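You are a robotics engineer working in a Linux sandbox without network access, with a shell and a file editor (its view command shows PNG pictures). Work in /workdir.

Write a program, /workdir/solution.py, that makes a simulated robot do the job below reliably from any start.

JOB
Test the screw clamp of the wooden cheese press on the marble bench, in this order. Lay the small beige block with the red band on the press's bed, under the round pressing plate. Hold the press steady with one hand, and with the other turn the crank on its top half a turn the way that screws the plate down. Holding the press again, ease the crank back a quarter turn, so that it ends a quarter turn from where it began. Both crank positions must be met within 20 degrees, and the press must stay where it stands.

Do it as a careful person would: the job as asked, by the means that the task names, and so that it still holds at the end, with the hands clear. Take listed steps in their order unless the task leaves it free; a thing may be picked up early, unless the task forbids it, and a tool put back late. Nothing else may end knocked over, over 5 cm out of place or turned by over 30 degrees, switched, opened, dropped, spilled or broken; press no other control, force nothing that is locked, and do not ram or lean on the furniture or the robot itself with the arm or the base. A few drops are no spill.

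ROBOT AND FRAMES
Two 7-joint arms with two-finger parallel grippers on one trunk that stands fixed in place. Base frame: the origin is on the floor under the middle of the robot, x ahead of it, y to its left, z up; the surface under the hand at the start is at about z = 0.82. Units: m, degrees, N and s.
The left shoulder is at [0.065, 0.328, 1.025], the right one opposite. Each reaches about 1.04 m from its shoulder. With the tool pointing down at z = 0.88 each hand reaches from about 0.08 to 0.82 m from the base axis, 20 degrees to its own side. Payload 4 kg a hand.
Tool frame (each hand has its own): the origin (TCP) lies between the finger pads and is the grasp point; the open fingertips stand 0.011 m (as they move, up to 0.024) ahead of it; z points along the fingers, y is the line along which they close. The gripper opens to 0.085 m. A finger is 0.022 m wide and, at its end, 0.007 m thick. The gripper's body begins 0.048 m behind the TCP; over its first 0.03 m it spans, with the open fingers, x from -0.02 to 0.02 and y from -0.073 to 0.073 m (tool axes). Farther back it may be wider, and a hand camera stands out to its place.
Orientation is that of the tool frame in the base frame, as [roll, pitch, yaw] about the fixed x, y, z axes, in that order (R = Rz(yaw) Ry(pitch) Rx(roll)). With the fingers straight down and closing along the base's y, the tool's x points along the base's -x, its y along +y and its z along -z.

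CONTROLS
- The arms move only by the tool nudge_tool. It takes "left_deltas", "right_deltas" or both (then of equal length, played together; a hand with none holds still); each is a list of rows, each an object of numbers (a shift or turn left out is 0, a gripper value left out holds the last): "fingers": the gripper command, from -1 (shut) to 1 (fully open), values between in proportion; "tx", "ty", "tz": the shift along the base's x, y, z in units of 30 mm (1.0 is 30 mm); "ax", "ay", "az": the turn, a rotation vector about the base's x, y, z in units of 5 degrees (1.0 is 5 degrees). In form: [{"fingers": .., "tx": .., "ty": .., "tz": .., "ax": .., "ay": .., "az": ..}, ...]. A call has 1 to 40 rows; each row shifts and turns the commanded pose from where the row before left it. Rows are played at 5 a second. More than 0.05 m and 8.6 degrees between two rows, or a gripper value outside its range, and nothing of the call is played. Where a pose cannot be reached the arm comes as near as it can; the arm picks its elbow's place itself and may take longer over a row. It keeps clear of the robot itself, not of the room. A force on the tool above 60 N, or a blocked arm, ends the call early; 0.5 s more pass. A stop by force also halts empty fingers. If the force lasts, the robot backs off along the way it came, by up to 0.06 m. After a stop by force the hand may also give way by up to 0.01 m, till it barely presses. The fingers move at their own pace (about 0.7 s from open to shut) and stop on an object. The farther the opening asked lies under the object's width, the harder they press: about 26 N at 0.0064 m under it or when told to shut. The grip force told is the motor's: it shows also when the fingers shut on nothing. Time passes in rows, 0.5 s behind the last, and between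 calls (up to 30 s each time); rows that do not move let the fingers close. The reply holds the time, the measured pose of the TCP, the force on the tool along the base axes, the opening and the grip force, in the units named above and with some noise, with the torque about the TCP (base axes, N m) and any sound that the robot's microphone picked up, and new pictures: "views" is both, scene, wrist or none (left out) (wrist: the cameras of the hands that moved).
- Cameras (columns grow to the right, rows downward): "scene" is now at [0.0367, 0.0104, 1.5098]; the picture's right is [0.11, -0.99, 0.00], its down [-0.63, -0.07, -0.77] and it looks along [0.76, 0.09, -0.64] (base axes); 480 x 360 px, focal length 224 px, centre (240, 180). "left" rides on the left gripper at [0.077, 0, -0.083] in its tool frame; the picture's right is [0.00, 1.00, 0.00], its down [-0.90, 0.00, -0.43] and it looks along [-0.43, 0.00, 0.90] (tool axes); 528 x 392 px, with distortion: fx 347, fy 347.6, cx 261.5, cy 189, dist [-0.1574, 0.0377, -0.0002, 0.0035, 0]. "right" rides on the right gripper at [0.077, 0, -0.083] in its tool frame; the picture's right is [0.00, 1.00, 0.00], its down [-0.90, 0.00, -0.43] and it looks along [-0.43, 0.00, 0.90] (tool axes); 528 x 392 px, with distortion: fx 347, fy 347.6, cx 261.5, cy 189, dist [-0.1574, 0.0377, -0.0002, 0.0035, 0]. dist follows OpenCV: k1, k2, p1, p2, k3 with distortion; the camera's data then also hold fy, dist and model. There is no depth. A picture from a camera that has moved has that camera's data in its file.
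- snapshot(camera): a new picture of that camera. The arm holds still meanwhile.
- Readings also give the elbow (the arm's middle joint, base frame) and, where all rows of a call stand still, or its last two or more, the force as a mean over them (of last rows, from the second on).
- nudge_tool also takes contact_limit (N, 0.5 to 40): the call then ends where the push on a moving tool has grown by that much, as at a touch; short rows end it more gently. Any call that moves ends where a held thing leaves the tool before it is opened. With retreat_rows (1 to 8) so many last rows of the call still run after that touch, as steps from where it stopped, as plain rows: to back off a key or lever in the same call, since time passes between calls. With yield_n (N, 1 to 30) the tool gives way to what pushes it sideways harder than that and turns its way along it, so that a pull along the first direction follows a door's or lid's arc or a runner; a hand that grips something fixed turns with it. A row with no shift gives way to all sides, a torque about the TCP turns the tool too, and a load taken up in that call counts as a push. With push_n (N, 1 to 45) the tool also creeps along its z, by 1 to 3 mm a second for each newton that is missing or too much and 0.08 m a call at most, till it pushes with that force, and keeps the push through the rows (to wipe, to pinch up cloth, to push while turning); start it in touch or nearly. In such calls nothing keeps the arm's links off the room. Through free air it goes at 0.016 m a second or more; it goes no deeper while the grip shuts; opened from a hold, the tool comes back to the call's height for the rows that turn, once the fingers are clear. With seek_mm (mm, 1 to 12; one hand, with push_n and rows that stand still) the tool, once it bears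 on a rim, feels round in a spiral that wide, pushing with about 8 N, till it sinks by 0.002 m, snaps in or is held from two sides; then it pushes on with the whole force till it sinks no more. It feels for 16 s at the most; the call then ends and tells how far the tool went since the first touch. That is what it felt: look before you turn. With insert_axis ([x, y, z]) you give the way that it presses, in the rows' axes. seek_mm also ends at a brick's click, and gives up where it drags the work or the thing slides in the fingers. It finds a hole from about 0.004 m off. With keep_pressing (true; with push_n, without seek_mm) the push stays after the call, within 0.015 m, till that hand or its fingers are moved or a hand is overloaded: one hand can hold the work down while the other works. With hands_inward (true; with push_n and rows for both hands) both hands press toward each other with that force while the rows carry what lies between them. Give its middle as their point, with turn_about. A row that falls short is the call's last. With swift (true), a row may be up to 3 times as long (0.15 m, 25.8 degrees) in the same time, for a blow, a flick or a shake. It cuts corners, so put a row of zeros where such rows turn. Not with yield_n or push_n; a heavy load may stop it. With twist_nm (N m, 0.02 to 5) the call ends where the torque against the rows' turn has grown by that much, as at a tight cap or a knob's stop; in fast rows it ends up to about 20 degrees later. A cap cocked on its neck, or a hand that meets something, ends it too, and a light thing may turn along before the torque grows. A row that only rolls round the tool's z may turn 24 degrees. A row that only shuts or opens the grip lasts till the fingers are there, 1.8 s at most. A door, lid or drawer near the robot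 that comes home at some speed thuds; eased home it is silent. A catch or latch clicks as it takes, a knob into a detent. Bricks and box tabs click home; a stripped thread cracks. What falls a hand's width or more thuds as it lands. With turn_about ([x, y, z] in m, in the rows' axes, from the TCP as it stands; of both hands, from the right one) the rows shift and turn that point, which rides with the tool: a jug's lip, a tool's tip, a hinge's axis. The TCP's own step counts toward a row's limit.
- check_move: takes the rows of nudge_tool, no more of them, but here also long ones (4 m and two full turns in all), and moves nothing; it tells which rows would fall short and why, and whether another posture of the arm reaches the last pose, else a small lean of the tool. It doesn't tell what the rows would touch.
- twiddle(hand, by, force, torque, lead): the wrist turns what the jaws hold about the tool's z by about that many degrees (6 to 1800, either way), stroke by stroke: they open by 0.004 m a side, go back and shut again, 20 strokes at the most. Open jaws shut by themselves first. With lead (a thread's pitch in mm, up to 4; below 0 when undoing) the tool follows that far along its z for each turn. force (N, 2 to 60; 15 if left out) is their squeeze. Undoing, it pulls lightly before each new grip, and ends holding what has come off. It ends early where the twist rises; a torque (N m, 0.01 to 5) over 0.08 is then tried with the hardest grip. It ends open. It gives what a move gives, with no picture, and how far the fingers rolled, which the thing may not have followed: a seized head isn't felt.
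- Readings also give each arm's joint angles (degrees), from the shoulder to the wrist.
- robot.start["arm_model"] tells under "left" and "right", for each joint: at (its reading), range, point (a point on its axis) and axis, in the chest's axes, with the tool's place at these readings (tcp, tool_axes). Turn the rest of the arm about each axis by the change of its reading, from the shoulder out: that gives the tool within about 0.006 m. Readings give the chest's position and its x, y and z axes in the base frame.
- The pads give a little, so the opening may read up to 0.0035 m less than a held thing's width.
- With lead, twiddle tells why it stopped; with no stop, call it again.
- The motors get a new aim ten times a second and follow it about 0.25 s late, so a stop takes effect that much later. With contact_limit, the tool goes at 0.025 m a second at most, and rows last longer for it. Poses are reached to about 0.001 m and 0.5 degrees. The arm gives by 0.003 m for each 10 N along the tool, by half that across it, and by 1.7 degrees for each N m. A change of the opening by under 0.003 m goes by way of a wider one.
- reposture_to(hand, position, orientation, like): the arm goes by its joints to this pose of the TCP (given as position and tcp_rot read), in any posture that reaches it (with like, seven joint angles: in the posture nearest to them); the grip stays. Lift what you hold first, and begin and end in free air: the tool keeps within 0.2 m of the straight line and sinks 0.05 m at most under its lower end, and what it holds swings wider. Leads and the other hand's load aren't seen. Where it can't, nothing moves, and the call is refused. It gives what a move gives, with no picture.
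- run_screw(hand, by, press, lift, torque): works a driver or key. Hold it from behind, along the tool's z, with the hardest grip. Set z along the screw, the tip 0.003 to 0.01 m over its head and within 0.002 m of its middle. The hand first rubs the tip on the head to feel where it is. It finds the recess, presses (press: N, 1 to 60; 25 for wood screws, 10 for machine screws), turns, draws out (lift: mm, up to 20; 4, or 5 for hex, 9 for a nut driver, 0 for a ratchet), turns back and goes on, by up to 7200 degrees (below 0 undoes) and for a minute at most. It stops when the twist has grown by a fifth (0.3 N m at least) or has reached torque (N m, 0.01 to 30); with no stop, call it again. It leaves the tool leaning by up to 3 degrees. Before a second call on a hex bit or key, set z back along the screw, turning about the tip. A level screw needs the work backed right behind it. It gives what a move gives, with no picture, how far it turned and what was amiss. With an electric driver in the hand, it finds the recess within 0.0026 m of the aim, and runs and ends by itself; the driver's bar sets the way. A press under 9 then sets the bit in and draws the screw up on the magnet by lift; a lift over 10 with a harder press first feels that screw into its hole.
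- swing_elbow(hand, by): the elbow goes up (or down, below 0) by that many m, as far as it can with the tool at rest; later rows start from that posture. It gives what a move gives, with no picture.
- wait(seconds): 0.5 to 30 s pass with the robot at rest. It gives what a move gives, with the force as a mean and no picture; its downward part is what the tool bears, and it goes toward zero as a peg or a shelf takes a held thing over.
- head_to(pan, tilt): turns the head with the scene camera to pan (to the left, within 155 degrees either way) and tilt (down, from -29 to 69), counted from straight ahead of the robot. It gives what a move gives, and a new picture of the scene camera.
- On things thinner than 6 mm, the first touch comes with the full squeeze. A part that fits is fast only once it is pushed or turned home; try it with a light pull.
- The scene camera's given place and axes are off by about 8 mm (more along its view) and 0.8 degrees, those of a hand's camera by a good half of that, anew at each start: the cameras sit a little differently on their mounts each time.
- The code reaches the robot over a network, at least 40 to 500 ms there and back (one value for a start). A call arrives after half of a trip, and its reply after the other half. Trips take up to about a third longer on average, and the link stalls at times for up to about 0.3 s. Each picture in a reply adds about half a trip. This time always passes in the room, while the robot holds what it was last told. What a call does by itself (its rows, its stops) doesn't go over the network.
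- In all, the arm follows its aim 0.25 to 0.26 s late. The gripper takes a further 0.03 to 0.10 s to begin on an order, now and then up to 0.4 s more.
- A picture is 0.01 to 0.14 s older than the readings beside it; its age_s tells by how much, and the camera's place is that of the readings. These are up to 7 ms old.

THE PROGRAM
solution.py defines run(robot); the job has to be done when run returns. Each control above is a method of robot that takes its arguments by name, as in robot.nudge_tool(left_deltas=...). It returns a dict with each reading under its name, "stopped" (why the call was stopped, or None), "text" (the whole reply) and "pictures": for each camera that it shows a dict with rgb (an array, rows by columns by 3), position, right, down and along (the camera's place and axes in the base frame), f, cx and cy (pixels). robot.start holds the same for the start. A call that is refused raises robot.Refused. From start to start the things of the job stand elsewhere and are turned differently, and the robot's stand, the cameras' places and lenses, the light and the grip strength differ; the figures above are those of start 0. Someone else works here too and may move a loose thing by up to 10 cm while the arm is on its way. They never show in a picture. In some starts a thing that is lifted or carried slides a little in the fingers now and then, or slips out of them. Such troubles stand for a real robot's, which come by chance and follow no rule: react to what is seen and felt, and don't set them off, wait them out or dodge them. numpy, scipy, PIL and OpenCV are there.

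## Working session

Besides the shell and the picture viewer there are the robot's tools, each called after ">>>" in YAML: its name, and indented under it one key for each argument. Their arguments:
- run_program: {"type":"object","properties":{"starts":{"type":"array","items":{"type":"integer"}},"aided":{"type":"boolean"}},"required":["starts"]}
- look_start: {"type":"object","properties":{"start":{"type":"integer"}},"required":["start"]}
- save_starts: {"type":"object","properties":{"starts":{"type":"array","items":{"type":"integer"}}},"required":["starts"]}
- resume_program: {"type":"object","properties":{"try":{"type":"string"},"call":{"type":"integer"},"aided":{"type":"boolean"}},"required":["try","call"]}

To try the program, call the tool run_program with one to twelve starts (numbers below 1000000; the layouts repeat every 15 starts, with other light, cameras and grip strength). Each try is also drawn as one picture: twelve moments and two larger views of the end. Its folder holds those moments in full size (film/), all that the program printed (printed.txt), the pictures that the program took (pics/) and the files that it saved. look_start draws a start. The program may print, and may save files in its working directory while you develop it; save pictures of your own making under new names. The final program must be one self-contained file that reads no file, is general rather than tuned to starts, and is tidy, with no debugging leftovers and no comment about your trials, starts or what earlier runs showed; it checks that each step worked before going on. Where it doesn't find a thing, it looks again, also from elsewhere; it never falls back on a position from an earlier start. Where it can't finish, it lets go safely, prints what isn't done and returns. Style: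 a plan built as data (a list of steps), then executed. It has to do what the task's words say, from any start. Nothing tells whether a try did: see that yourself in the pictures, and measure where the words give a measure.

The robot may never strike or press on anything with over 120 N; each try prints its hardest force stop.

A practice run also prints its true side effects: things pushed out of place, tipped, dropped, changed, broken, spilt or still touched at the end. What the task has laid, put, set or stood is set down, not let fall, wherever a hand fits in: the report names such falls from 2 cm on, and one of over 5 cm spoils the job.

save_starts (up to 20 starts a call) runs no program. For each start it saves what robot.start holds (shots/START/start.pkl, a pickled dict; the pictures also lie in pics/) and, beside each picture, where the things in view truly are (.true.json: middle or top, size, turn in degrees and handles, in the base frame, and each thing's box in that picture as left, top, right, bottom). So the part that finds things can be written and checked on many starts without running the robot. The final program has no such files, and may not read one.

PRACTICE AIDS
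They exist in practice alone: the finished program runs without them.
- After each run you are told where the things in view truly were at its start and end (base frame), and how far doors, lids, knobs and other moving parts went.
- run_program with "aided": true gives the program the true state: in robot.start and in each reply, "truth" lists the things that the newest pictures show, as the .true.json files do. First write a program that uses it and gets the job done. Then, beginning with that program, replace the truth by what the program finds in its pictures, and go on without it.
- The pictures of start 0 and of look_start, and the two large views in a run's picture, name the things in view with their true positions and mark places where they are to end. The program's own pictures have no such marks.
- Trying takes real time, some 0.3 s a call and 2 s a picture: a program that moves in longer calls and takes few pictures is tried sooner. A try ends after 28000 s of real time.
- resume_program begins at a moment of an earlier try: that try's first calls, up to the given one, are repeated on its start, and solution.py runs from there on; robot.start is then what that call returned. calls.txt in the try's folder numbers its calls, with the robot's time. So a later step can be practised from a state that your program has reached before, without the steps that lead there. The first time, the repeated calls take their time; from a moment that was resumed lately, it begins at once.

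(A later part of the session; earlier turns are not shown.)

>>> run_program:
  starts: [200,201,202,203,204,205,206,207]

```text
start 200: the program ran to its end; ended at 310 s after 109 calls; force stops 0; side effects: none; picture: runs/026_start200/film.png
truly, at the start (base frame, m): guava paste block middle [0.518, 0.11, 0.83], turned -134.0 degrees; cheese press bed top [0.77, 0.1, 0.935], turned -90.0 degrees; cheese press middle [0.752, 0.1, 0.985], turned -90.0 degrees; cheese press screw middle [0.77, 0.042, 1.185], turned to 0.0 degrees (shut 0.0, open 360.0); hooped curd middle [0.55, 0.35, 0.848], turned 90.0 degrees; cream jug middle [0.579, -0.218, 0.883], turned 150.0 degrees; hooped curd middle [0.55, 0.47, 0.848], turned 90.0 degrees; butter churn crank middle [0.73, -0.515, 1.03], turned to -0.0 degrees (shut 0.0, open 360.0); butter churn middle [0.737, -0.45, 0.95], turned -90.0 degrees; churn dasher middle [0.73, -0.45, 0.889], turned to -0.0 degrees (shut 0.0, open 360.0)
truly, at the end (base frame, m): guava paste block middle [0.769, 0.098, 0.945], turned -160.0 degrees; cheese press bed top [0.77, 0.1, 0.935], turned -90.0 degrees; cheese press middle [0.752, 0.1, 0.985], turned -90.0 degrees; cheese press screw middle [0.712, 0.103, 1.185], turned to 92.7 degrees (shut 0.0, open 360.0); hooped curd middle [0.55, 0.35, 0.848], turned 90.0 degrees; hooped curd middle [0.55, 0.47, 0.848], turned 90.0 degrees; butter churn crank middle [0.73, -0.515, 1.03], turned to -0.0 degrees (shut 0.0, open 360.0); cream jug middle [0.579, -0.218, 0.883], turned 150.0 degrees
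truly, parts that move: cheese press screw turns from 0 (shut) to 360 (open) degrees: 0 at the start, -0.1 to 178.4 on the way, 92.7 at the end; butter churn crank turns from 0 (shut) to 360 (open) degrees: -0 at the start, -0 to -0 on the way, -0 at the end; churn dasher turns from 0 (shut) to 360 (open) degrees: -0 at the start, -0 to -0 on the way, -0 at the end; sprung follower of the cheese press slides from 0 (shut) to 20 (open) mm: -0 at the start, -0 to -0 on the way, -0 at the end; cheese press spindle slides from 0 (shut) to 48 (open) mm: 0 at the start, 0 to 5.9 on the way, 3.1 at the end; dishcloth drawer slides from 0 (shut) to 331 (open) mm: 0 at the start, 0 to 0 on the way, 0 at the end; lantern crank turns from 0 (shut) to 360 (open) degrees: -0 at the start, -0 to -0 on the way, -0 at the end; first meat safe door turns from 0 (shut) to 100 (open) degrees: 0 at the start, 0 to 0 on the way, 0 at the end
Done: find the press.
Seen: the block lies 4 mm from the middle of the bed.
Done: lay the block under the plate.
Done: draw the hands back.
Done: hold the press.
Seen: the crank stands 178 degrees from where it began.
Done: turn the crank half a turn down.
Done: let go of the press.
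Seen: the plate has sunk by 6 mm.
Done: see that the plate sank.
Done: hold the press again.
Seen: the crank stands 92 degrees from where it began.
Done: ease the crank back a quarter turn.
Done: let go of the press again.
Seen: the press stands up to 2 mm from where it stood.
Done: see that the press stands in its place.
Done: take the hands clear.

start 201: the program ran to its end; ended at 291 s after 107 calls; force stops 0; side effects: none; picture: runs/026_start201/film.png
truly, at the start (base frame, m): guava paste block middle [0.437, 0.173, 0.83], turned -157.0 degrees; cheese press bed top [0.72, 0.1, 0.935], turned -90.0 degrees; cheese press middle [0.702, 0.1, 0.985], turned -90.0 degrees; cheese press screw middle [0.72, 0.042, 1.185], turned to 0.0 degrees (shut 0.0, open 360.0); hooped curd middle [0.5, 0.35, 0.848], turned 90.0 degrees; cream jug middle [0.529, -0.218, 0.883], turned 150.0 degrees; hooped curd middle [0.5, 0.47, 0.848], turned 90.0 degrees; butter churn crank middle [0.68, -0.515, 1.03], turned to -0.0 degrees (shut 0.0, open 360.0); butter churn middle [0.687, -0.45, 0.95], turned -90.0 degrees; churn dasher middle [0.68, -0.45, 0.889], turned to -0.0 degrees (shut 0.0, open 360.0); cheese press spindle middle [0.72, 0.1, 1.086], slid to 0.0 (shut 0.0, open 0.048); whey cup middle [0.585, 0.084, 0.858], turned -90.0 degrees; sprung follower of the cheese press middle [0.72, 0.1, 1.028], slid to -0.0 (shut 0.0, open 0.02)
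truly, at the end (base frame, m): guava paste block middle [0.721, 0.103, 0.945], turned -160.0 degrees; cheese press bed top [0.72, 0.1, 0.935], turned -90.0 degrees; cheese press middle [0.702, 0.1, 0.985], turned -90.0 degrees; cheese press screw middle [0.661, 0.102, 1.185], turned to 91.9 degrees (shut 0.0, open 360.0); butter churn crank middle [0.68, -0.515, 1.03], turned to -0.0 degrees (shut 0.0, open 360.0); hooped curd middle [0.5, 0.35, 0.848], turned 90.0 degrees; hooped curd middle [0.5, 0.47, 0.848], turned 90.0 degrees; cream jug middle [0.529, -0.218, 0.883], turned 150.0 degrees; butter churn middle [0.687, -0.45, 0.95], turned -90.0 degrees; first meat safe door middle [0.659, -0.275, 1.549], turned to 0.0 degrees (shut 0.0, open 100.0)
truly, parts that move: cheese press screw turns from 0 (shut) to 360 (open) degrees: 0 at the start, 0 to 179.7 on the way, 91.9 at the end; butter churn crank turns from 0 (shut) to 360 (open) degrees: -0 at the start, -0 to -0 on the way, -0 at the end; churn dasher turns from 0 (shut) to 360 (open) degrees: -0 at the start, -0 to -0 on the way, -0 at the end; cheese press spindle slides from 0 (shut) to 48 (open) mm: 0 at the start, 0 to 6 on the way, 3.1 at the end; sprung follower of the cheese press slides from 0 (shut) to 20 (open) mm: -0 at the start, -0 to -0 on the way, -0 at the end; first meat safe door turns from 0 (shut) to 100 (open) degrees: 0 at the start, 0 to 0 on the way, 0 at the end; dishcloth drawer slides from 0 (shut) to 331 (open) mm: 0 at the start, 0 to 0 on the way, 0 at the end; lantern crank turns from 0 (shut) to 360 (open) degrees: -0 at the start, -0 to -0 on the way, -0 at the end
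Done: find the press.
Seen: the block lies 3 mm from the middle of the bed.
Done: lay the block under the plate.
Done: draw the hands back.
Done: hold the press.
Seen: the crank stands 179 degrees from where it began.
Done: turn the crank half a turn down.
Done: let go of the press.
Seen: the plate has sunk by 5 mm.
Done: see that the plate sank.
Done: hold the press again.
Seen: the crank stands 91 degrees from where it began.
Done: ease the crank back a quarter turn.
Done: let go of the press again.
Seen: the press stands up to 1 mm from where it stood.
Done: see that the press stands in its place.
Done: take the hands clear.

start 202: the program ran to its end; ended at 274 s after 107 calls; force stops 0; side effects: none; picture: runs/026_start202/film.png
truly, at the start (base frame, m): guava paste block middle [0.708, -0.078, 0.83], turned -155.0 degrees; cheese press bed top [0.92, 0.1, 0.935], turned -90.0 degrees; cheese press middle [0.902, 0.1, 0.985], turned -90.0 degrees; cheese press screw middle [0.92, 0.042, 1.185], turned to 0.0 degrees (shut 0.0, open 360.0); hooped curd middle [0.7, 0.35, 0.848], turned 90.0 degrees
truly, at the end (base frame, m): guava paste block middle [0.914, 0.099, 0.945], turned -159.0 degrees; cheese press bed top [0.92, 0.1, 0.935], turned -90.0 degrees; cheese press middle [0.902, 0.1, 0.985], turned -90.0 degrees; cheese press screw middle [0.862, 0.104, 1.185], turned to 93.7 degrees (shut 0.0, open 360.0)
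truly, parts that move: cheese press screw turns from 0 (shut) to 360 (open) degrees: 0 at the start, -0.1 to 179.4 on the way, 93.7 at the end; sprung follower of the cheese press slides from 0 (shut) to 20 (open) mm: -0 at the start, -0 to -0 on the way, -0 at the end; cheese press spindle slides from 0 (shut) to 48 (open) mm: 0 at the start, 0 to 6 on the way, 3.1 at the end; churn dasher turns from 0 (shut) to 360 (open) degrees: -0 at the start, -0 to -0 on the way, -0 at the end; mould drawer slides from 0 (shut) to 331 (open) mm: 0 at the start, 0 to 0 on the way, 0 at the end; dishcloth drawer slides from 0 (shut) to 331 (open) mm: 0 at the start, 0 to 0 on the way, 0 at the end; lantern crank turns from 0 (shut) to 360 (open) degrees: -0 at the start, -0 to -0 on the way, -0 at the end; butter churn crank turns from 0 (shut) to 360 (open) degrees: -0 at the start, -0 to -0 on the way, -0 at the end
Done: find the press.
Seen: the block lies 5 mm from the middle of the bed.
Done: lay the block under the plate.
Done: draw the hands back.
Done: hold the press.
Seen: the crank stands 177 degrees from where it began.
Done: turn the crank half a turn down.
Done: let go of the press.
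Seen: the plate has sunk by 4 mm.
Done: see that the plate sank.
Done: hold the press again.
Seen: the crank stands 93 degrees from where it began.
Done: ease the crank back a quarter turn.
Done: let go of the press again.
Seen: the press stands up to 2 mm from where it stood.
Done: see that the press stands in its place.
Done: take the hands clear.

start 203: the program ran to its end; ended at 309 s after 110 calls; force stops 0; side effects: none; picture: runs/026_start203/film.png
truly, at the start (base frame, m): guava paste block middle [0.544, -0.022, 0.83], turned -102.0 degrees; cheese press bed top [0.77, 0.05, 0.935], turned -90.0 degrees; cheese press middle [0.752, 0.05, 0.985], turned -90.0 degrees; cheese press screw middle [0.77, -0.008, 1.185], turned to 0.0 degrees (shut 0.0, open 360.0); hooped curd middle [0.55, 0.3, 0.848], turned 90.0 degrees; cream jug middle [0.579, -0.268, 0.883], turned 150.0 degrees; hooped curd middle [0.55, 0.42, 0.848], turned 90.0 degrees; butter churn crank middle [0.73, -0.565, 1.03], turned to -0.0 degrees (shut 0.0, open 360.0)
truly, at the end (base frame, m): guava paste block middle [0.772, 0.048, 0.945], turned -110.0 degrees; cheese press bed top [0.77, 0.05, 0.935], turned -90.0 degrees; cheese press middle [0.753, 0.05, 0.985], turned -90.0 degrees; cheese press screw middle [0.712, 0.052, 1.185], turned to 91.8 degrees (shut 0.0, open 360.0); hooped curd middle [0.55, 0.42, 0.848], turned 90.0 degrees; hooped curd middle [0.55, 0.3, 0.848], turned 90.0 degrees; cream jug middle [0.579, -0.268, 0.883], turned 150.0 degrees; butter churn crank middle [0.73, -0.565, 1.03], turned to -0.0 degrees (shut 0.0, open 360.0)
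truly, parts that move: cheese press screw turns from 0 (shut) to 360 (open) degrees: 0 at the start, 0 to 177.6 on the way, 91.8 at the end; butter churn crank turns from 0 (shut) to 360 (open) degrees: -0 at the start, -0 to -0 on the way, -0 at the end; sprung follower of the cheese press slides from 0 (shut) to 20 (open) mm: -0 at the start, -0 to -0 on the way, -0 at the end; cheese press spindle slides from 0 (shut) to 48 (open) mm: 0 at the start, 0 to 5.9 on the way, 3.1 at the end; dishcloth drawer slides from 0 (shut) to 331 (open) mm: 0 at the start, 0 to 0 on the way, 0 at the end; lantern crank turns from 0 (shut) to 360 (open) degrees: -0 at the start, -0 to -0 on the way, -0 at the end; churn dasher turns from 0 (shut) to 360 (open) degrees: -0 at the start, -0 to -0 on the way, -0 at the end
Done: find the press.
Seen: the block lies 1 mm from the middle of the bed.
Done: lay the block under the plate.
Done: draw the hands back.
Done: hold the press.
Seen: the crank stands 177 degrees from where it began.
Done: turn the crank half a turn down.
Done: let go of the press.
Seen: the plate has sunk by 6 mm.
Done: see that the plate sank.
Done: hold the press again.
Seen: the crank stands 91 degrees from where it began.
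Done: ease the crank back a quarter turn.
Done: let go of the press again.
Seen: the press stands up to 1 mm from where it stood.
Done: see that the press stands in its place.
Done: take the hands clear.

start 204: the program ran to its end; ended at 285 s after 107 calls; force stops 0; side effects: none; picture: runs/026_start204/film.png
truly, at the start (base frame, m): guava paste block middle [0.358, 0.056, 0.83], turned 177.0 degrees; cheese press bed top [0.67, 0.15, 0.935], turned -90.0 degrees; cheese press middle [0.652, 0.15, 0.985], turned -90.0 degrees; cheese press screw middle [0.67, 0.092, 1.185], turned to 0.0 degrees (shut 0.0, open 360.0); hooped curd middle [0.45, 0.4, 0.848], turned 90.0 degrees; butter churn crank middle [0.63, -0.465, 1.03], turned to -0.0 degrees (shut 0.0, open 360.0); cream jug middle [0.479, -0.168, 0.883], turned 150.0 degrees; butter churn middle [0.637, -0.4, 0.95], turned -90.0 degrees; hooped curd middle [0.45, 0.52, 0.848], turned 90.0 degrees; cheese press spindle middle [0.67, 0.15, 1.086], slid to 0.0 (shut 0.0, open 0.048); churn dasher middle [0.63, -0.4, 0.889], turned to -0.0 degrees (shut 0.0, open 360.0); sprung follower of the cheese press middle [0.67, 0.15, 1.028], slid to -0.0 (shut 0.0, open 0.02); whey cup middle [0.535, 0.134, 0.858], turned -90.0 degrees
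truly, at the end (base frame, m): guava paste block middle [0.672, 0.152, 0.945], turned 110.0 degrees; cheese press bed top [0.67, 0.15, 0.935], turned -90.0 degrees; cheese press middle [0.652, 0.15, 0.985], turned -90.0 degrees; cheese press screw middle [0.612, 0.153, 1.185], turned to 92.6 degrees (shut 0.0, open 360.0); butter churn crank middle [0.63, -0.465, 1.03], turned to -0.0 degrees (shut 0.0, open 360.0); hooped curd middle [0.45, 0.4, 0.848], turned 90.0 degrees; cheese press spindle middle [0.67, 0.15, 1.083], slid to 0.0031 (shut 0.0, open 0.048); butter churn middle [0.637, -0.4, 0.95], turned -90.0 degrees; hooped curd middle [0.45, 0.52, 0.848], turned 90.0 degrees; churn dasher middle [0.63, -0.4, 0.889], turned to -0.0 degrees (shut 0.0, open 360.0); cream jug middle [0.479, -0.168, 0.883], turned 150.0 degrees; sprung follower of the cheese press middle [0.67, 0.15, 1.025], slid to -0.0 (shut 0.0, open 0.02); first meat safe door middle [0.609, -0.225, 1.549], turned to 0.0 degrees (shut 0.0, open 100.0); second meat safe door middle [0.609, -0.575, 1.549], turned to 0.0 degrees (shut 0.0, open 100.0)
truly, parts that move: cheese press screw turns from 0 (shut) to 360 (open) degrees: 0 at the start, 0 to 177.7 on the way, 92.6 at the end; butter churn crank turns from 0 (shut) to 360 (open) degrees: -0 at the start, -0 to -0 on the way, -0 at the end; cheese press spindle slides from 0 (shut) to 48 (open) mm: 0 at the start, 0 to 5.9 on the way, 3.1 at the end; churn dasher turns from 0 (shut) to 360 (open) degrees: -0 at the start, -0 to -0 on the way, -0 at the end; sprung follower of the cheese press slides from 0 (shut) to 20 (open) mm: -0 at the start, -0 to -0 on the way, -0 at the end; first meat safe door turns from 0 (shut) to 100 (open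) degrees: 0 at the start, 0 to 0 on the way, 0 at the end; second meat safe door turns from 0 (shut) to 100 (open) degrees: 0 at the start, 0 to 0 on the way, 0 at the end; dishcloth drawer slides from 0 (shut) to 331 (open) mm: 0 at the start, 0 to 0 on the way, 0 at the end
Done: find the press.
Seen: the block lies 3 mm from the middle of the bed.
Done: lay the block under the plate.
Done: draw the hands back.
Done: hold the press.
Seen: the crank stands 177 degrees from where it began.
Done: turn the crank half a turn down.
Done: let go of the press.
Seen: the plate has sunk by 6 mm.
Done: see that the plate sank.
Done: hold the press again.
Seen: the crank stands 93 degrees from where it began.
Done: ease the crank back a quarter turn.
Done: let go of the press again.
Seen: the press stands up to 1 mm from where it stood.
Done: see that the press stands in its place.
Done: take the hands clear.

start 205: the program ran to its end; ended at 315 s after 109 calls; force stops 0; side effects: none; picture: runs/026_start205/film.png
truly, at the start (base frame, m): guava paste block middle [0.443, 0.178, 0.83], turned -27.0 degrees; cheese press bed top [0.72, 0.15, 0.935], turned -90.0 degrees; cheese press middle [0.702, 0.15, 0.985], turned -90.0 degrees; cheese press screw middle [0.72, 0.092, 1.185], turned to 0.0 degrees (shut 0.0, open 360.0); hooped curd middle [0.5, 0.4, 0.848], turned 90.0 degrees; cream jug middle [0.529, -0.168, 0.883], turned 150.0 degrees; butter churn crank middle [0.68, -0.465, 1.03], turned to -0.0 degrees (shut 0.0, open 360.0); hooped curd middle [0.5, 0.52, 0.848], turned 90.0 degrees; butter churn middle [0.687, -0.4, 0.95], turned -90.0 degrees; churn dasher middle [0.68, -0.4, 0.889], turned to -0.0 degrees (shut 0.0, open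 360.0); cheese press spindle middle [0.72, 0.15, 1.086], slid to 0.0 (shut 0.0, open 0.048); whey cup middle [0.585, 0.134, 0.858], turned -90.0 degrees; sprung follower of the cheese press middle [0.72, 0.15, 1.028], slid to -0.0 (shut 0.0, open 0.02)
truly, at the end (base frame, m): guava paste block middle [0.72, 0.151, 0.945], turned -71.0 degrees; cheese press bed top [0.72, 0.15, 0.935], turned -90.0 degrees; cheese press middle [0.702, 0.15, 0.985], turned -90.0 degrees; cheese press screw middle [0.662, 0.152, 1.185], turned to 92.1 degrees (shut 0.0, open 360.0); butter churn crank middle [0.68, -0.465, 1.03], turned to -0.0 degrees (shut 0.0, open 360.0); hooped curd middle [0.5, 0.4, 0.848], turned 90.0 degrees; hooped curd middle [0.5, 0.52, 0.848], turned 90.0 degrees; butter churn middle [0.687, -0.4, 0.95], turned -90.0 degrees; cream jug middle [0.529, -0.168, 0.883], turned 150.0 degrees; cheese press spindle middle [0.72, 0.15, 1.083], slid to 0.0031 (shut 0.0, open 0.048); churn dasher middle [0.68, -0.4, 0.889], turned to -0.0 degrees (shut 0.0, open 360.0)
truly, parts that move: cheese press screw turns from 0 (shut) to 360 (open) degrees: 0 at the start, 0 to 178.2 on the way, 92.1 at the end; butter churn crank turns from 0 (shut) to 360 (open) degrees: -0 at the start, -0 to -0 on the way, -0 at the end; churn dasher turns from 0 (shut) to 360 (open) degrees: -0 at the start, -0 to -0 on the way, -0 at the end; cheese press spindle slides from 0 (shut) to 48 (open) mm: 0 at the start, 0 to 5.9 on the way, 3.1 at the end; sprung follower of the cheese press slides from 0 (shut) to 20 (open) mm: -0 at the start, -0 to -0 on the way, -0 at the end; dishcloth drawer slides from 0 (shut) to 331 (open) mm: 0 at the start, 0 to 0 on the way, 0 at the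 end; lantern crank turns from 0 (shut) to 360 (open) degrees: -0 at the start, -0 to -0 on the way, -0 at the end; first meat safe door turns from 0 (shut) to 100 (open) degrees: 0 at the start, 0 to 0 on the way, 0 at the end
Done: find the press.
Seen: the block lies 1 mm from the middle of the bed.
Done: lay the block under the plate.
Done: draw the hands back.
Done: hold the press.
Seen: the crank stands 178 degrees from where it began.
Done: turn the crank half a turn down.
Done: let go of the press.
Seen: the plate has sunk by 6 mm.
Done: see that the plate sank.
Done: hold the press again.
Seen: the crank stands 92 degrees from where it began.
Done: ease the crank back a quarter turn.
Done: let go of the press again.
Seen: the press stands up to 1 mm from where it stood.
Done: see that the press stands in its place.
Done: take the hands clear.

start 206: the program ran to its end; ended at 270 s after 107 calls; force stops 0; side effects: none; picture: runs/026_start206/film.png
truly, at the start (base frame, m): guava paste block middle [0.459, 0.075, 0.83], turned -78.0 degrees; cheese press bed top [0.77, 0.05, 0.935], turned -90.0 degrees; cheese press middle [0.752, 0.05, 0.985], turned -90.0 degrees; cheese press screw middle [0.77, -0.008, 1.185], turned to 0.0 degrees (shut 0.0, open 360.0); hooped curd middle [0.55, 0.3, 0.848], turned 90.0 degrees; cream jug middle [0.579, -0.268, 0.883], turned 150.0 degrees; hooped curd middle [0.55, 0.42, 0.848], turned 90.0 degrees; butter churn crank middle [0.73, -0.565, 1.03], turned to -0.0 degrees (shut 0.0, open 360.0)
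truly, at the end (base frame, m): guava paste block middle [0.772, 0.051, 0.945], turned -69.0 degrees; cheese press bed top [0.77, 0.05, 0.935], turned -90.0 degrees; cheese press middle [0.752, 0.05, 0.985], turned -90.0 degrees; cheese press screw middle [0.712, 0.053, 1.185], turned to 93.0 degrees (shut 0.0, open 360.0); hooped curd middle [0.55, 0.42, 0.848], turned 90.0 degrees; hooped curd middle [0.55, 0.3, 0.848], turned 90.0 degrees; cream jug middle [0.579, -0.268, 0.883], turned 150.0 degrees; butter churn crank middle [0.73, -0.565, 1.03], turned to -0.0 degrees (shut 0.0, open 360.0)
truly, parts that move: cheese press screw turns from 0 (shut) to 360 (open) degrees: 0 at the start, 0 to 178.3 on the way, 93 at the end; butter churn crank turns from 0 (shut) to 360 (open) degrees: -0 at the start, -0 to -0 on the way, -0 at the end; sprung follower of the cheese press slides from 0 (shut) to 20 (open) mm: -0 at the start, -0 to -0 on the way, -0 at the end; cheese press spindle slides from 0 (shut) to 48 (open) mm: 0 at the start, 0 to 5.9 on the way, 3.1 at the end; dishcloth drawer slides from 0 (shut) to 331 (open) mm: 0 at the start, 0 to 0 on the way, 0 at the end; lantern crank turns from 0 (shut) to 360 (open) degrees: -0 at the start, -0 to -0 on the way, -0 at the end; churn dasher turns from 0 (shut) to 360 (open) degrees: -0 at the start, -0 to -0 on the way, -0 at the end; first meat safe door turns from 0 (shut) to 100 (open) degrees: 0 at the start, 0 to 0 on the way, 0 at the end
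Done: find the press.
Seen: the block lies 1 mm from the middle of the bed.
Done: lay the block under the plate.
Done: draw the hands back.
Done: hold the press.
Seen: the crank stands 177 degrees from where it began.
Done: turn the crank half a turn down.
Done: let go of the press.
Seen: the plate has sunk by 6 mm.
Done: see that the plate sank.
Done: hold the press again.
Seen: the crank stands 92 degrees from where it began.
Done: ease the crank back a quarter turn.
Done: let go of the press again.
Seen: the press stands up to 1 mm from where it stood.
Done: see that the press stands in its place.
Done: take the hands clear.

start 207: the program ran to its end; ended at 314 s after 109 calls; force stops 0; side effects: none; picture: runs/026_start207/film.png
truly, at the start (base frame, m): guava paste block middle [0.468, 0.089, 0.83], turned -174.0 degrees; cheese press bed top [0.72, 0.1, 0.935], turned -90.0 degrees; cheese press middle [0.702, 0.1, 0.985], turned -90.0 degrees; cheese press screw middle [0.72, 0.042, 1.185], turned to 0.0 degrees (shut 0.0, open 360.0); hooped curd middle [0.5, 0.35, 0.848], turned 90.0 degrees; cream jug middle [0.529, -0.218, 0.883], turned 150.0 degrees; hooped curd middle [0.5, 0.47, 0.848], turned 90.0 degrees; butter churn crank middle [0.68, -0.515, 1.03], turned to -0.0 degrees (shut 0.0, open 360.0); butter churn middle [0.687, -0.45, 0.95], turned -90.0 degrees; churn dasher middle [0.68, -0.45, 0.889], turned to -0.0 degrees (shut 0.0, open 360.0); cheese press spindle middle [0.72, 0.1, 1.086], slid to 0.0 (shut 0.0, open 0.048); whey cup middle [0.585, 0.084, 0.858], turned -90.0 degrees; sprung follower of the cheese press middle [0.72, 0.1, 1.028], slid to -0.0 (shut 0.0, open 0.02)
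truly, at the end (base frame, m): guava paste block middle [0.722, 0.101, 0.945], turned -160.0 degrees; cheese press bed top [0.72, 0.1, 0.935], turned -90.0 degrees; cheese press middle [0.702, 0.1, 0.985], turned -90.0 degrees; cheese press screw middle [0.661, 0.102, 1.185], turned to 91.4 degrees (shut 0.0, open 360.0); butter churn crank middle [0.68, -0.515, 1.03], turned to -0.0 degrees (shut 0.0, open 360.0); hooped curd middle [0.5, 0.35, 0.848], turned 90.0 degrees; hooped curd middle [0.5, 0.47, 0.848], turned 90.0 degrees; cream jug middle [0.529, -0.218, 0.883], turned 150.0 degrees; butter churn middle [0.687, -0.45, 0.95], turned -90.0 degrees; first meat safe door middle [0.659, -0.275, 1.549], turned to 0.0 degrees (shut 0.0, open 100.0)
truly, parts that move: cheese press screw turns from 0 (shut) to 360 (open) degrees: 0 at the start, 0 to 177.9 on the way, 91.4 at the end; butter churn crank turns from 0 (shut) to 360 (open) degrees: -0 at the start, -0 to -0 on the way, -0 at the end; churn dasher turns from 0 (shut) to 360 (open) degrees: -0 at the start, -0 to -0 on the way, -0 at the end; cheese press spindle slides from 0 (shut) to 48 (open) mm: 0 at the start, 0 to 5.9 on the way, 3 at the end; sprung follower of the cheese press slides from 0 (shut) to 20 (open) mm: -0 at the start, -0 to -0 on the way, -0 at the end; first meat safe door turns from 0 (shut) to 100 (open) degrees: 0 at the start, 0 to 0 on the way, 0 at the end; dishcloth drawer slides from 0 (shut) to 331 (open) mm: 0 at the start, 0 to 0 on the way, 0 at the end; lantern crank turns from 0 (shut) to 360 (open) degrees: -0 at the start, -0 to -0 on the way, -0 at the end
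Done: find the press.
Seen: the block lies 5 mm from the middle of the bed.
Done: lay the block under the plate.
Done: draw the hands back.
Done: hold the press.
Seen: the crank stands 178 degrees from where it began.
Done: turn the crank half a turn down.
Done: let go of the press.
Seen: the plate has sunk by 6 mm.
Done: see that the plate sank.
Done: hold the press again.
Seen: the crank stands 91 degrees from where it began.
Done: ease the crank back a quarter turn.
Done: let go of the press again.
Seen: the press stands up to 2 mm from where it stood.
Done: see that the press stands in its place.
Done: take the hands clear.
```

>>> run_program:
  starts: [208,209,210,211,212,213,214]

```text
start 208: the program ran to its end; ended at 317 s after 127 calls; force stops 0; side effects: none; picture: runs/027_start208/film.png
truly, at the start (base frame, m): guava paste block middle [0.386, 0.172, 0.83], turned 72.0 degrees; cheese press bed top [0.67, 0.1, 0.935], turned -90.0 degrees; cheese press middle [0.652, 0.1, 0.985], turned -90.0 degrees; cheese press screw middle [0.67, 0.042, 1.185], turned to 0.0 degrees (shut 0.0, open 360.0); hooped curd middle [0.45, 0.35, 0.848], turned 90.0 degrees; cream jug middle [0.479, -0.218, 0.883], turned 150.0 degrees; hooped curd middle [0.45, 0.47, 0.848], turned 90.0 degrees; butter churn crank middle [0.63, -0.515, 1.03], turned to -0.0 degrees (shut 0.0, open 360.0); butter churn middle [0.637, -0.45, 0.95], turned -90.0 degrees; churn dasher middle [0.63, -0.45, 0.889], turned to -0.0 degrees (shut 0.0, open 360.0); cheese press spindle middle [0.67, 0.1, 1.086], slid to 0.0 (shut 0.0, open 0.048); sprung follower of the cheese press middle [0.67, 0.1, 1.028], slid to -0.0 (shut 0.0, open 0.02); whey cup middle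 [0.535, 0.084, 0.858], turned -90.0 degrees
truly, at the end (base frame, m): guava paste block middle [0.67, 0.096, 0.945], turned 21.0 degrees; cheese press bed top [0.67, 0.1, 0.935], turned -90.0 degrees; cheese press middle [0.652, 0.1, 0.985], turned -90.0 degrees; cheese press screw middle [0.612, 0.102, 1.185], turned to 92.1 degrees (shut 0.0, open 360.0); butter churn crank middle [0.63, -0.515, 1.03], turned to -0.0 degrees (shut 0.0, open 360.0); hooped curd middle [0.45, 0.35, 0.848], turned 90.0 degrees; hooped curd middle [0.45, 0.47, 0.848], turned 90.0 degrees; cream jug middle [0.479, -0.218, 0.883], turned 150.0 degrees; butter churn middle [0.637, -0.45, 0.95], turned -90.0 degrees; first meat safe door middle [0.609, -0.275, 1.549], turned to 0.0 degrees (shut 0.0, open 100.0); churn dasher middle [0.63, -0.45, 0.889], turned to -0.0 degrees (shut 0.0, open 360.0); cheese press spindle middle [0.67, 0.1, 1.083], slid to 0.0031 (shut 0.0, open 0.048); sprung follower of the cheese press middle [0.67, 0.1, 1.025], slid to -0.0 (shut 0.0, open 0.02)
truly, parts that move: cheese press screw turns from 0 (shut) to 360 (open) degrees: 0 at the start, 0 to 178.6 on the way, 92.1 at the end; butter churn crank turns from 0 (shut) to 360 (open) degrees: -0 at the start, -0 to -0 on the way, -0 at the end; churn dasher turns from 0 (shut) to 360 (open) degrees: -0 at the start, -0 to -0 on the way, -0 at the end; cheese press spindle slides from 0 (shut) to 48 (open) mm: 0 at the start, 0 to 6 on the way, 3.1 at the end; sprung follower of the cheese press slides from 0 (shut) to 20 (open) mm: -0 at the start, -0 to -0 on the way, -0 at the end; first meat safe door turns from 0 (shut) to 100 (open) degrees: 0 at the start, 0 to 0 on the way, 0 at the end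; dishcloth drawer slides from 0 (shut) to 331 (open) mm: 0 at the start, 0 to 0 on the way, 0 at the end; lantern crank turns from 0 (shut) to 360 (open) degrees: -0 at the start, -0 to -0 on the way, -0 at the end
Done: find the press.
The block slipped out of the fingers.
Seen: the block lies 4 mm from the middle of the bed.
Done: lay the block under the plate.
Done: draw the hands back.
Done: hold the press.
Seen: the crank stands 178 degrees from where it began.
Done: turn the crank half a turn down.
Done: let go of the press.
Seen: the plate has sunk by 7 mm.
Done: see that the plate sank.
Done: hold the press again.
Seen: the crank stands 92 degrees from where it began.
Done: ease the crank back a quarter turn.
Done: let go of the press again.
Seen: the press stands up to 2 mm from where it stood.
Done: see that the press stands in its place.
Done: take the hands clear.

start 209: the program ran to its end; ended at 293 s after 109 calls; force stops 0; side effects: none; picture: runs/027_start209/film.png
truly, at the start (base frame, m): guava paste block middle [0.445, 0.011, 0.83], turned -71.0 degrees; cheese press bed top [0.67, 0.1, 0.935], turned -90.0 degrees; cheese press middle [0.652, 0.1, 0.985], turned -90.0 degrees; cheese press screw middle [0.67, 0.042, 1.185], turned to 0.0 degrees (shut 0.0, open 360.0); hooped curd middle [0.45, 0.35, 0.848], turned 90.0 degrees; cream jug middle [0.479, -0.218, 0.883], turned 150.0 degrees; hooped curd middle [0.45, 0.47, 0.848], turned 90.0 degrees; butter churn crank middle [0.63, -0.515, 1.03], turned to -0.0 degrees (shut 0.0, open 360.0); butter churn middle [0.637, -0.45, 0.95], turned -90.0 degrees; churn dasher middle [0.63, -0.45, 0.889], turned to -0.0 degrees (shut 0.0, open 360.0); cheese press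 spindle middle [0.67, 0.1, 1.086], slid to 0.0 (shut 0.0, open 0.048); sprung follower of the cheese press middle [0.67, 0.1, 1.028], slid to -0.0 (shut 0.0, open 0.02); whey cup middle [0.535, 0.084, 0.858], turned -90.0 degrees
truly, at the end (base frame, m): guava paste block middle [0.671, 0.099, 0.945], turned -69.0 degrees; cheese press bed top [0.67, 0.1, 0.935], turned -90.0 degrees; cheese press middle [0.652, 0.1, 0.985], turned -90.0 degrees; cheese press screw middle [0.612, 0.103, 1.185], turned to 92.8 degrees (shut 0.0, open 360.0); butter churn crank middle [0.63, -0.515, 1.03], turned to -0.0 degrees (shut 0.0, open 360.0); hooped curd middle [0.45, 0.35, 0.848], turned 90.0 degrees; hooped curd middle [0.45, 0.47, 0.848], turned 90.0 degrees; cream jug middle [0.479, -0.218, 0.883], turned 150.0 degrees; butter churn middle [0.637, -0.45, 0.95], turned -90.0 degrees; first meat safe door middle [0.609, -0.275, 1.549], turned to 0.0 degrees (shut 0.0, open 100.0); churn dasher middle [0.63, -0.45, 0.889], turned to -0.0 degrees (shut 0.0, open 360.0); cheese press spindle middle [0.67, 0.1, 1.083], slid to 0.0031 (shut 0.0, open 0.048); sprung follower of the cheese press middle [0.67, 0.1, 1.025], slid to -0.0 (shut 0.0, open 0.02)
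truly, parts that move: cheese press screw turns from 0 (shut) to 360 (open) degrees: 0 at the start, -0.1 to 178.3 on the way, 92.8 at the end; butter churn crank turns from 0 (shut) to 360 (open) degrees: -0 at the start, -0 to -0 on the way, -0 at the end; churn dasher turns from 0 (shut) to 360 (open) degrees: -0 at the start, -0 to -0 on the way, -0 at the end; cheese press spindle slides from 0 (shut) to 48 (open) mm: 0 at the start, 0 to 5.9 on the way, 3.1 at the end; sprung follower of the cheese press slides from 0 (shut) to 20 (open) mm: -0 at the start, -0 to -0 on the way, -0 at the end; first meat safe door turns from 0 (shut) to 100 (open) degrees: 0 at the start, 0 to 0 on the way, 0 at the end; dishcloth drawer slides from 0 (shut) to 331 (open) mm: 0 at the start, 0 to 0 on the way, 0 at the end; mould drawer slides from 0 (shut) to 331 (open) mm: 0 at the start, 0 to 0 on the way, 0 at the end
Done: find the press.
Seen: the block lies 1 mm from the middle of the bed.
Done: lay the block under the plate.
Done: draw the hands back.
Done: hold the press.
Seen: the crank stands 177 degrees from where it began.
Done: turn the crank half a turn down.
Done: let go of the press.
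Seen: the plate has sunk by 7 mm.
Done: see that the plate sank.
Done: hold the press again.
Seen: the crank stands 93 degrees from where it began.
Done: ease the crank back a quarter turn.
Done: let go of the press again.
Seen: the press stands up to 3 mm from where it stood.
Done: see that the press stands in its place.
Done: take the hands clear.

start 210: the program ran to its end; ended at 314 s after 127 calls; force stops 0; side effects: none; picture: runs/027_start210/film.png
truly, at the start (base frame, m): guava paste block middle [0.44, 0.095, 0.83], turned -31.0 degrees; cheese press bed top [0.67, 0.15, 0.935], turned -90.0 degrees; cheese press middle [0.652, 0.15, 0.985], turned -90.0 degrees; cheese press screw middle [0.67, 0.092, 1.185], turned to 0.0 degrees (shut 0.0, open 360.0); hooped curd middle [0.45, 0.4, 0.848], turned 90.0 degrees; butter churn crank middle [0.63, -0.465, 1.03], turned to -0.0 degrees (shut 0.0, open 360.0); cream jug middle [0.479, -0.168, 0.883], turned 150.0 degrees; butter churn middle [0.637, -0.4, 0.95], turned -90.0 degrees; hooped curd middle [0.45, 0.52, 0.848], turned 90.0 degrees; cheese press spindle middle [0.67, 0.15, 1.086], slid to 0.0 (shut 0.0, open 0.048); churn dasher middle [0.63, -0.4, 0.889], turned to -0.0 degrees (shut 0.0, open 360.0); sprung follower of the cheese press middle [0.67, 0.15, 1.028], slid to -0.0 (shut 0.0, open 0.02); whey cup middle [0.535, 0.134, 0.858], turned -90.0 degrees
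truly, at the end (base frame, m): guava paste block middle [0.666, 0.15, 0.945], turned -70.0 degrees; cheese press bed top [0.67, 0.15, 0.935], turned -90.0 degrees; cheese press middle [0.652, 0.15, 0.985], turned -90.0 degrees; cheese press screw middle [0.611, 0.152, 1.185], turned to 91.9 degrees (shut 0.0, open 360.0); butter churn crank middle [0.63, -0.465, 1.03], turned to -0.0 degrees (shut 0.0, open 360.0); hooped curd middle [0.45, 0.4, 0.848], turned 90.0 degrees; cheese press spindle middle [0.67, 0.15, 1.083], slid to 0.0031 (shut 0.0, open 0.048); butter churn middle [0.637, -0.4, 0.95], turned -90.0 degrees; hooped curd middle [0.45, 0.52, 0.848], turned 90.0 degrees; churn dasher middle [0.63, -0.4, 0.889], turned to -0.0 degrees (shut 0.0, open 360.0); cream jug middle [0.479, -0.168, 0.883], turned 150.0 degrees; sprung follower of the cheese press middle [0.67, 0.15, 1.025], slid to -0.0 (shut 0.0, open 0.02); first meat safe door middle [0.609, -0.225, 1.549], turned to 0.0 degrees (shut 0.0, open 100.0); second meat safe door middle [0.609, -0.575, 1.549], turned to 0.0 degrees (shut 0.0, open 100.0)
truly, parts that move: cheese press screw turns from 0 (shut) to 360 (open) degrees: 0 at the start, -0.1 to 178.2 on the way, 91.9 at the end; butter churn crank turns from 0 (shut) to 360 (open) degrees: -0 at the start, -0 to -0 on the way, -0 at the end; cheese press spindle slides from 0 (shut) to 48 (open) mm: 0 at the start, 0 to 5.9 on the way, 3.1 at the end; churn dasher turns from 0 (shut) to 360 (open) degrees: -0 at the start, -0 to -0 on the way, -0 at the end; sprung follower of the cheese press slides from 0 (shut) to 20 (open) mm: -0 at the start, -0 to -0 on the way, -0 at the end; first meat safe door turns from 0 (shut) to 100 (open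) degrees: 0 at the start, 0 to 0 on the way, 0 at the end; second meat safe door turns from 0 (shut) to 100 (open) degrees: 0 at the start, 0 to 0 on the way, 0 at the end; dishcloth drawer slides from 0 (shut) to 331 (open) mm: 0 at the start, 0 to 0 on the way, 0 at the end
Done: find the press.
Seen: the block lies 3 mm from the middle of the bed.
Done: lay the block under the plate.
Done: draw the hands back.
Done: hold the press.
Seen: the crank stands 178 degrees from where it began.
Done: turn the crank half a turn down.
Done: let go of the press.
Seen: the plate has sunk by 6 mm.
Done: see that the plate sank.
Done: hold the press again.
Seen: the crank stands 92 degrees from where it began.
Done: ease the crank back a quarter turn.
Done: let go of the press again.
Seen: the press stands up to 3 mm from where it stood.
Done: see that the press stands in its place.
Done: take the hands clear.

start 211: the program ran to its end; ended at 331 s after 108 calls; force stops 0; side effects: none; picture: runs/027_start211/film.png
truly, at the start (base frame, m): guava paste block middle [0.439, 0.065, 0.83], turned 126.0 degrees; cheese press bed top [0.72, 0.05, 0.935], turned -90.0 degrees; cheese press middle [0.702, 0.05, 0.985], turned -90.0 degrees; cheese press screw middle [0.72, -0.008, 1.185], turned to 0.0 degrees (shut 0.0, open 360.0); cream jug middle [0.529, -0.268, 0.883], turned 150.0 degrees; hooped curd middle [0.5, 0.3, 0.848], turned 90.0 degrees; hooped curd middle [0.5, 0.42, 0.848], turned 90.0 degrees; butter churn middle [0.687, -0.5, 0.95], turned -90.0 degrees; churn dasher middle [0.68, -0.5, 0.889], turned to -0.0 degrees (shut 0.0, open 360.0)
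truly, at the end (base frame, m): guava paste block middle [0.723, 0.051, 0.945], turned 110.0 degrees; cheese press bed top [0.72, 0.05, 0.935], turned -90.0 degrees; cheese press middle [0.702, 0.05, 0.985], turned -90.0 degrees; cheese press screw middle [0.662, 0.053, 1.185], turned to 92.9 degrees (shut 0.0, open 360.0); hooped curd middle [0.5, 0.42, 0.848], turned 90.0 degrees; cream jug middle [0.529, -0.268, 0.883], turned 150.0 degrees; hooped curd middle [0.5, 0.3, 0.848], turned 90.0 degrees; butter churn crank middle [0.68, -0.565, 1.03], turned to -0.0 degrees (shut 0.0, open 360.0); first meat safe door middle [0.659, -0.325, 1.549], turned to 0.0 degrees (shut 0.0, open 100.0); butter churn middle [0.687, -0.5, 0.95], turned -90.0 degrees
truly, parts that move: cheese press screw turns from 0 (shut) to 360 (open) degrees: 0 at the start, 0 to 177.6 on the way, 92.9 at the end; churn dasher turns from 0 (shut) to 360 (open) degrees: -0 at the start, -0 to -0 on the way, -0 at the end; butter churn crank turns from 0 (shut) to 360 (open) degrees: -0 at the start, -0 to -0 on the way, -0 at the end; first meat safe door turns from 0 (shut) to 100 (open) degrees: 0 at the start, 0 to 0 on the way, 0 at the end; sprung follower of the cheese press slides from 0 (shut) to 20 (open) mm: -0 at the start, -0 to -0 on the way, -0 at the end; cheese press spindle slides from 0 (shut) to 48 (open) mm: 0 at the start, 0 to 5.9 on the way, 3.1 at the end; dishcloth drawer slides from 0 (shut) to 331 (open) mm: 0 at the start, 0 to 0 on the way, 0 at the end; lantern crank turns from 0 (shut) to 360 (open) degrees: -0 at the start, -0 to -0 on the way, -0 at the end
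Done: find the press.
Seen: the block lies 3 mm from the middle of the bed.
Done: lay the block under the plate.
Done: draw the hands back.
Done: hold the press.
Seen: the crank stands 177 degrees from where it began.
Done: turn the crank half a turn down.
Done: let go of the press.
Seen: the plate has sunk by 6 mm.
Done: see that the plate sank.
Done: hold the press again.
Seen: the crank stands 92 degrees from where it began.
Done: ease the crank back a quarter turn.
Done: let go of the press again.
Seen: the press stands up to 1 mm from where it stood.
Done: see that the press stands in its place.
Done: take the hands clear.

start 212: the program ran to its end; ended at 286 s after 107 calls; force stops 0; side effects: none; picture: runs/027_start212/film.png
truly, at the start (base frame, m): guava paste block middle [0.479, 0.004, 0.83], turned 81.0 degrees; cheese press bed top [0.72, 0.1, 0.935], turned -90.0 degrees; cheese press middle [0.702, 0.1, 0.985], turned -90.0 degrees; cheese press screw middle [0.72, 0.042, 1.185], turned to 0.0 degrees (shut 0.0, open 360.0); hooped curd middle [0.5, 0.35, 0.848], turned 90.0 degrees; cream jug middle [0.529, -0.218, 0.883], turned 150.0 degrees; hooped curd middle [0.5, 0.47, 0.848], turned 90.0 degrees; butter churn crank middle [0.68, -0.515, 1.03], turned to -0.0 degrees (shut 0.0, open 360.0); butter churn middle [0.687, -0.45, 0.95], turned -90.0 degrees; churn dasher middle [0.68, -0.45, 0.889], turned to -0.0 degrees (shut 0.0, open 360.0); cheese press spindle middle [0.72, 0.1, 1.086], slid to 0.0 (shut 0.0, open 0.048); whey cup middle [0.585, 0.084, 0.858], turned -90.0 degrees; sprung follower of the cheese press middle [0.72, 0.1, 1.028], slid to -0.0 (shut 0.0, open 0.02)
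truly, at the end (base frame, m): guava paste block middle [0.721, 0.099, 0.945], turned 21.0 degrees; cheese press bed top [0.72, 0.1, 0.935], turned -90.0 degrees; cheese press middle [0.702, 0.1, 0.985], turned -90.0 degrees; cheese press screw middle [0.662, 0.102, 1.185], turned to 91.5 degrees (shut 0.0, open 360.0); butter churn crank middle [0.68, -0.515, 1.03], turned to -0.0 degrees (shut 0.0, open 360.0); hooped curd middle [0.5, 0.35, 0.848], turned 90.0 degrees; hooped curd middle [0.5, 0.47, 0.848], turned 90.0 degrees; cream jug middle [0.529, -0.218, 0.883], turned 150.0 degrees; butter churn middle [0.687, -0.45, 0.95], turned -90.0 degrees; first meat safe door middle [0.659, -0.275, 1.549], turned to 0.0 degrees (shut 0.0, open 100.0)
truly, parts that move: cheese press screw turns from 0 (shut) to 360 (open) degrees: 0 at the start, 0 to 179 on the way, 91.5 at the end; butter churn crank turns from 0 (shut) to 360 (open) degrees: -0 at the start, -0 to -0 on the way, -0 at the end; churn dasher turns from 0 (shut) to 360 (open) degrees: -0 at the start, -0 to -0 on the way, -0 at the end; cheese press spindle slides from 0 (shut) to 48 (open) mm: 0 at the start, 0 to 6 on the way, 3.1 at the end; sprung follower of the cheese press slides from 0 (shut) to 20 (open) mm: -0 at the start, -0 to -0 on the way, -0 at the end; first meat safe door turns from 0 (shut) to 100 (open) degrees: 0 at the start, 0 to 0 on the way, 0 at the end; mould drawer slides from 0 (shut) to 331 (open) mm: 0 at the start, 0 to 0 on the way, 0 at the end; dishcloth drawer slides from 0 (shut) to 331 (open) mm: 0 at the start, 0 to 0 on the way, 0 at the end
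Done: find the press.
Seen: the block lies 2 mm from the middle of the bed.
Done: lay the block under the plate.
Done: draw the hands back.
Done: hold the press.
Seen: the crank stands 179 degrees from where it began.
Done: turn the crank half a turn down.
Done: let go of the press.
Seen: the plate has sunk by 5 mm.
Done: see that the plate sank.
Done: hold the press again.
Seen: the crank stands 92 degrees from where it began.
Done: ease the crank back a quarter turn.
Done: let go of the press again.
Seen: the press stands up to 1 mm from where it stood.
Done: see that the press stands in its place.
Done: take the hands clear.

start 213: the program ran to its end; ended at 325 s after 108 calls; force stops 0; side effects: none; picture: runs/027_start213/film.png
truly, at the start (base frame, m): guava paste block middle [0.363, 0.1, 0.83], turned -50.0 degrees; cheese press bed top [0.67, 0.1, 0.935], turned -90.0 degrees; cheese press middle [0.652, 0.1, 0.985], turned -90.0 degrees; cheese press screw middle [0.67, 0.042, 1.185], turned to 0.0 degrees (shut 0.0, open 360.0); hooped curd middle [0.45, 0.35, 0.848], turned 90.0 degrees; cream jug middle [0.479, -0.218, 0.883], turned 150.0 degrees; hooped curd middle [0.45, 0.47, 0.848], turned 90.0 degrees; butter churn crank middle [0.63, -0.515, 1.03], turned to -0.0 degrees (shut 0.0, open 360.0); butter churn middle [0.637, -0.45, 0.95], turned -90.0 degrees; churn dasher middle [0.63, -0.45, 0.889], turned to -0.0 degrees (shut 0.0, open 360.0); cheese press spindle middle [0.67, 0.1, 1.086], slid to 0.0 (shut 0.0, open 0.048); sprung follower of the cheese press middle [0.67, 0.1, 1.028], slid to -0.0 (shut 0.0, open 0.02); whey cup middle [0.535, 0.084, 0.858], turned -90.0 degrees
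truly, at the end (base frame, m): guava paste block middle [0.667, 0.099, 0.945], turned -69.0 degrees; cheese press bed top [0.67, 0.1, 0.935], turned -90.0 degrees; cheese press middle [0.652, 0.1, 0.985], turned -90.0 degrees; cheese press screw middle [0.612, 0.103, 1.185], turned to 93.0 degrees (shut 0.0, open 360.0); butter churn crank middle [0.63, -0.515, 1.03], turned to -0.0 degrees (shut 0.0, open 360.0); hooped curd middle [0.45, 0.35, 0.848], turned 90.0 degrees; hooped curd middle [0.45, 0.47, 0.848], turned 90.0 degrees; cream jug middle [0.479, -0.218, 0.883], turned 150.0 degrees; butter churn middle [0.637, -0.45, 0.95], turned -90.0 degrees; first meat safe door middle [0.609, -0.275, 1.549], turned to 0.0 degrees (shut 0.0, open 100.0); churn dasher middle [0.63, -0.45, 0.889], turned to -0.0 degrees (shut 0.0, open 360.0); cheese press spindle middle [0.67, 0.1, 1.083], slid to 0.0031 (shut 0.0, open 0.048); sprung follower of the cheese press middle [0.67, 0.1, 1.025], slid to -0.0 (shut 0.0, open 0.02)
truly, parts that move: cheese press screw turns from 0 (shut) to 360 (open) degrees: 0 at the start, 0 to 178.8 on the way, 93 at the end; butter churn crank turns from 0 (shut) to 360 (open) degrees: -0 at the start, -0 to -0 on the way, -0 at the end; churn dasher turns from 0 (shut) to 360 (open) degrees: -0 at the start, -0 to -0 on the way, -0 at the end; cheese press spindle slides from 0 (shut) to 48 (open) mm: 0 at the start, 0 to 6 on the way, 3.1 at the end; sprung follower of the cheese press slides from 0 (shut) to 20 (open) mm: -0 at the start, -0 to -0 on the way, -0 at the end; first meat safe door turns from 0 (shut) to 100 (open) degrees: 0 at the start, 0 to 0 on the way, 0 at the end; dishcloth drawer slides from 0 (shut) to 331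 (open) mm: 0 at the start, 0 to 0 on the way, 0 at the end; lantern crank turns from 0 (shut) to 360 (open) degrees: -0 at the start, -0 to -0 on the way, -0 at the end
Done: find the press.
Seen: the block lies 4 mm from the middle of the bed.
Done: lay the block under the plate.
Done: draw the hands back.
Done: hold the press.
Seen: the crank stands 178 degrees from where it began.
Done: turn the crank half a turn down.
Done: let go of the press.
Seen: the plate has sunk by 6 mm.
Done: see that the plate sank.
Done: hold the press again.
Seen: the crank stands 93 degrees from where it began.
Done: ease the crank back a quarter turn.
Done: let go of the press again.
Seen: the press stands up to 2 mm from where it stood.
Done: see that the press stands in its place.
Done: take the hands clear.

start 214: the program ran to its end; ended at 343 s after 126 calls; force stops 0; side effects: none; picture: runs/027_start214/film.png
truly, at the start (base frame, m): guava paste block middle [0.42, 0.126, 0.83], turned 73.0 degrees; cheese press bed top [0.67, 0.05, 0.935], turned -90.0 degrees; cheese press middle [0.652, 0.05, 0.985], turned -90.0 degrees; cheese press screw middle [0.67, -0.008, 1.185], turned to 0.0 degrees (shut 0.0, open 360.0); cream jug middle [0.479, -0.268, 0.883], turned 150.0 degrees; hooped curd middle [0.45, 0.3, 0.848], turned 90.0 degrees; hooped curd middle [0.45, 0.42, 0.848], turned 90.0 degrees; butter churn middle [0.637, -0.5, 0.95], turned -90.0 degrees; churn dasher middle [0.63, -0.5, 0.889], turned to -0.0 degrees (shut 0.0, open 360.0); cheese press spindle middle [0.67, 0.05, 1.086], slid to 0.0 (shut 0.0, open 0.048); sprung follower of the cheese press middle [0.67, 0.05, 1.028], slid to -0.0 (shut 0.0, open 0.02); whey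 cup middle [0.535, 0.034, 0.858], turned -90.0 degrees
truly, at the end (base frame, m): guava paste block middle [0.671, 0.053, 0.945], turned 20.0 degrees; cheese press bed top [0.67, 0.05, 0.935], turned -90.0 degrees; cheese press middle [0.652, 0.05, 0.985], turned -90.0 degrees; cheese press screw middle [0.611, 0.054, 1.185], turned to 94.0 degrees (shut 0.0, open 360.0); butter churn crank middle [0.63, -0.565, 1.03], turned to -0.0 degrees (shut 0.0, open 360.0); cream jug middle [0.479, -0.268, 0.883], turned 150.0 degrees; hooped curd middle [0.45, 0.42, 0.848], turned 90.0 degrees; hooped curd middle [0.45, 0.3, 0.848], turned 90.0 degrees; first meat safe door middle [0.609, -0.325, 1.549], turned to 0.0 degrees (shut 0.0, open 100.0); butter churn middle [0.637, -0.5, 0.95], turned -90.0 degrees; churn dasher middle [0.63, -0.5, 0.889], turned to -0.0 degrees (shut 0.0, open 360.0)
truly, parts that move: cheese press screw turns from 0 (shut) to 360 (open) degrees: 0 at the start, 0 to 178.1 on the way, 94 at the end; churn dasher turns from 0 (shut) to 360 (open) degrees: -0 at the start, -0 to -0 on the way, -0 at the end; cheese press spindle slides from 0 (shut) to 48 (open) mm: 0 at the start, 0 to 5.9 on the way, 3.1 at the end; sprung follower of the cheese press slides from 0 (shut) to 20 (open) mm: -0 at the start, -0 to -0 on the way, -0 at the end; butter churn crank turns from 0 (shut) to 360 (open) degrees: -0 at the start, -0 to -0 on the way, -0 at the end; first meat safe door turns from 0 (shut) to 100 (open) degrees: 0 at the start, 0 to 0 on the way, 0 at the end; dishcloth drawer slides from 0 (shut) to 331 (open) mm: 0 at the start, 0 to 0 on the way, 0 at the end; lantern crank turns from 0 (shut) to 360 (open) degrees: -0 at the start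, -0 to -0 on the way, -0 at the end
Done: find the press.
Seen: the block lies 4 mm from the middle of the bed.
Done: lay the block under the plate.
Done: draw the hands back.
Done: hold the press.
Seen: the crank stands 177 degrees from where it began.
Done: turn the crank half a turn down.
Done: let go of the press.
Seen: the plate has sunk by 7 mm.
Done: see that the plate sank.
Done: hold the press again.
Seen: the crank stands 94 degrees from where it began.
Done: ease the crank back a quarter turn.
Done: let go of the press again.
Seen: the press stands up to 2 mm from where it stood.
Done: see that the press stands in its place.
Done: take the hands clear.
```

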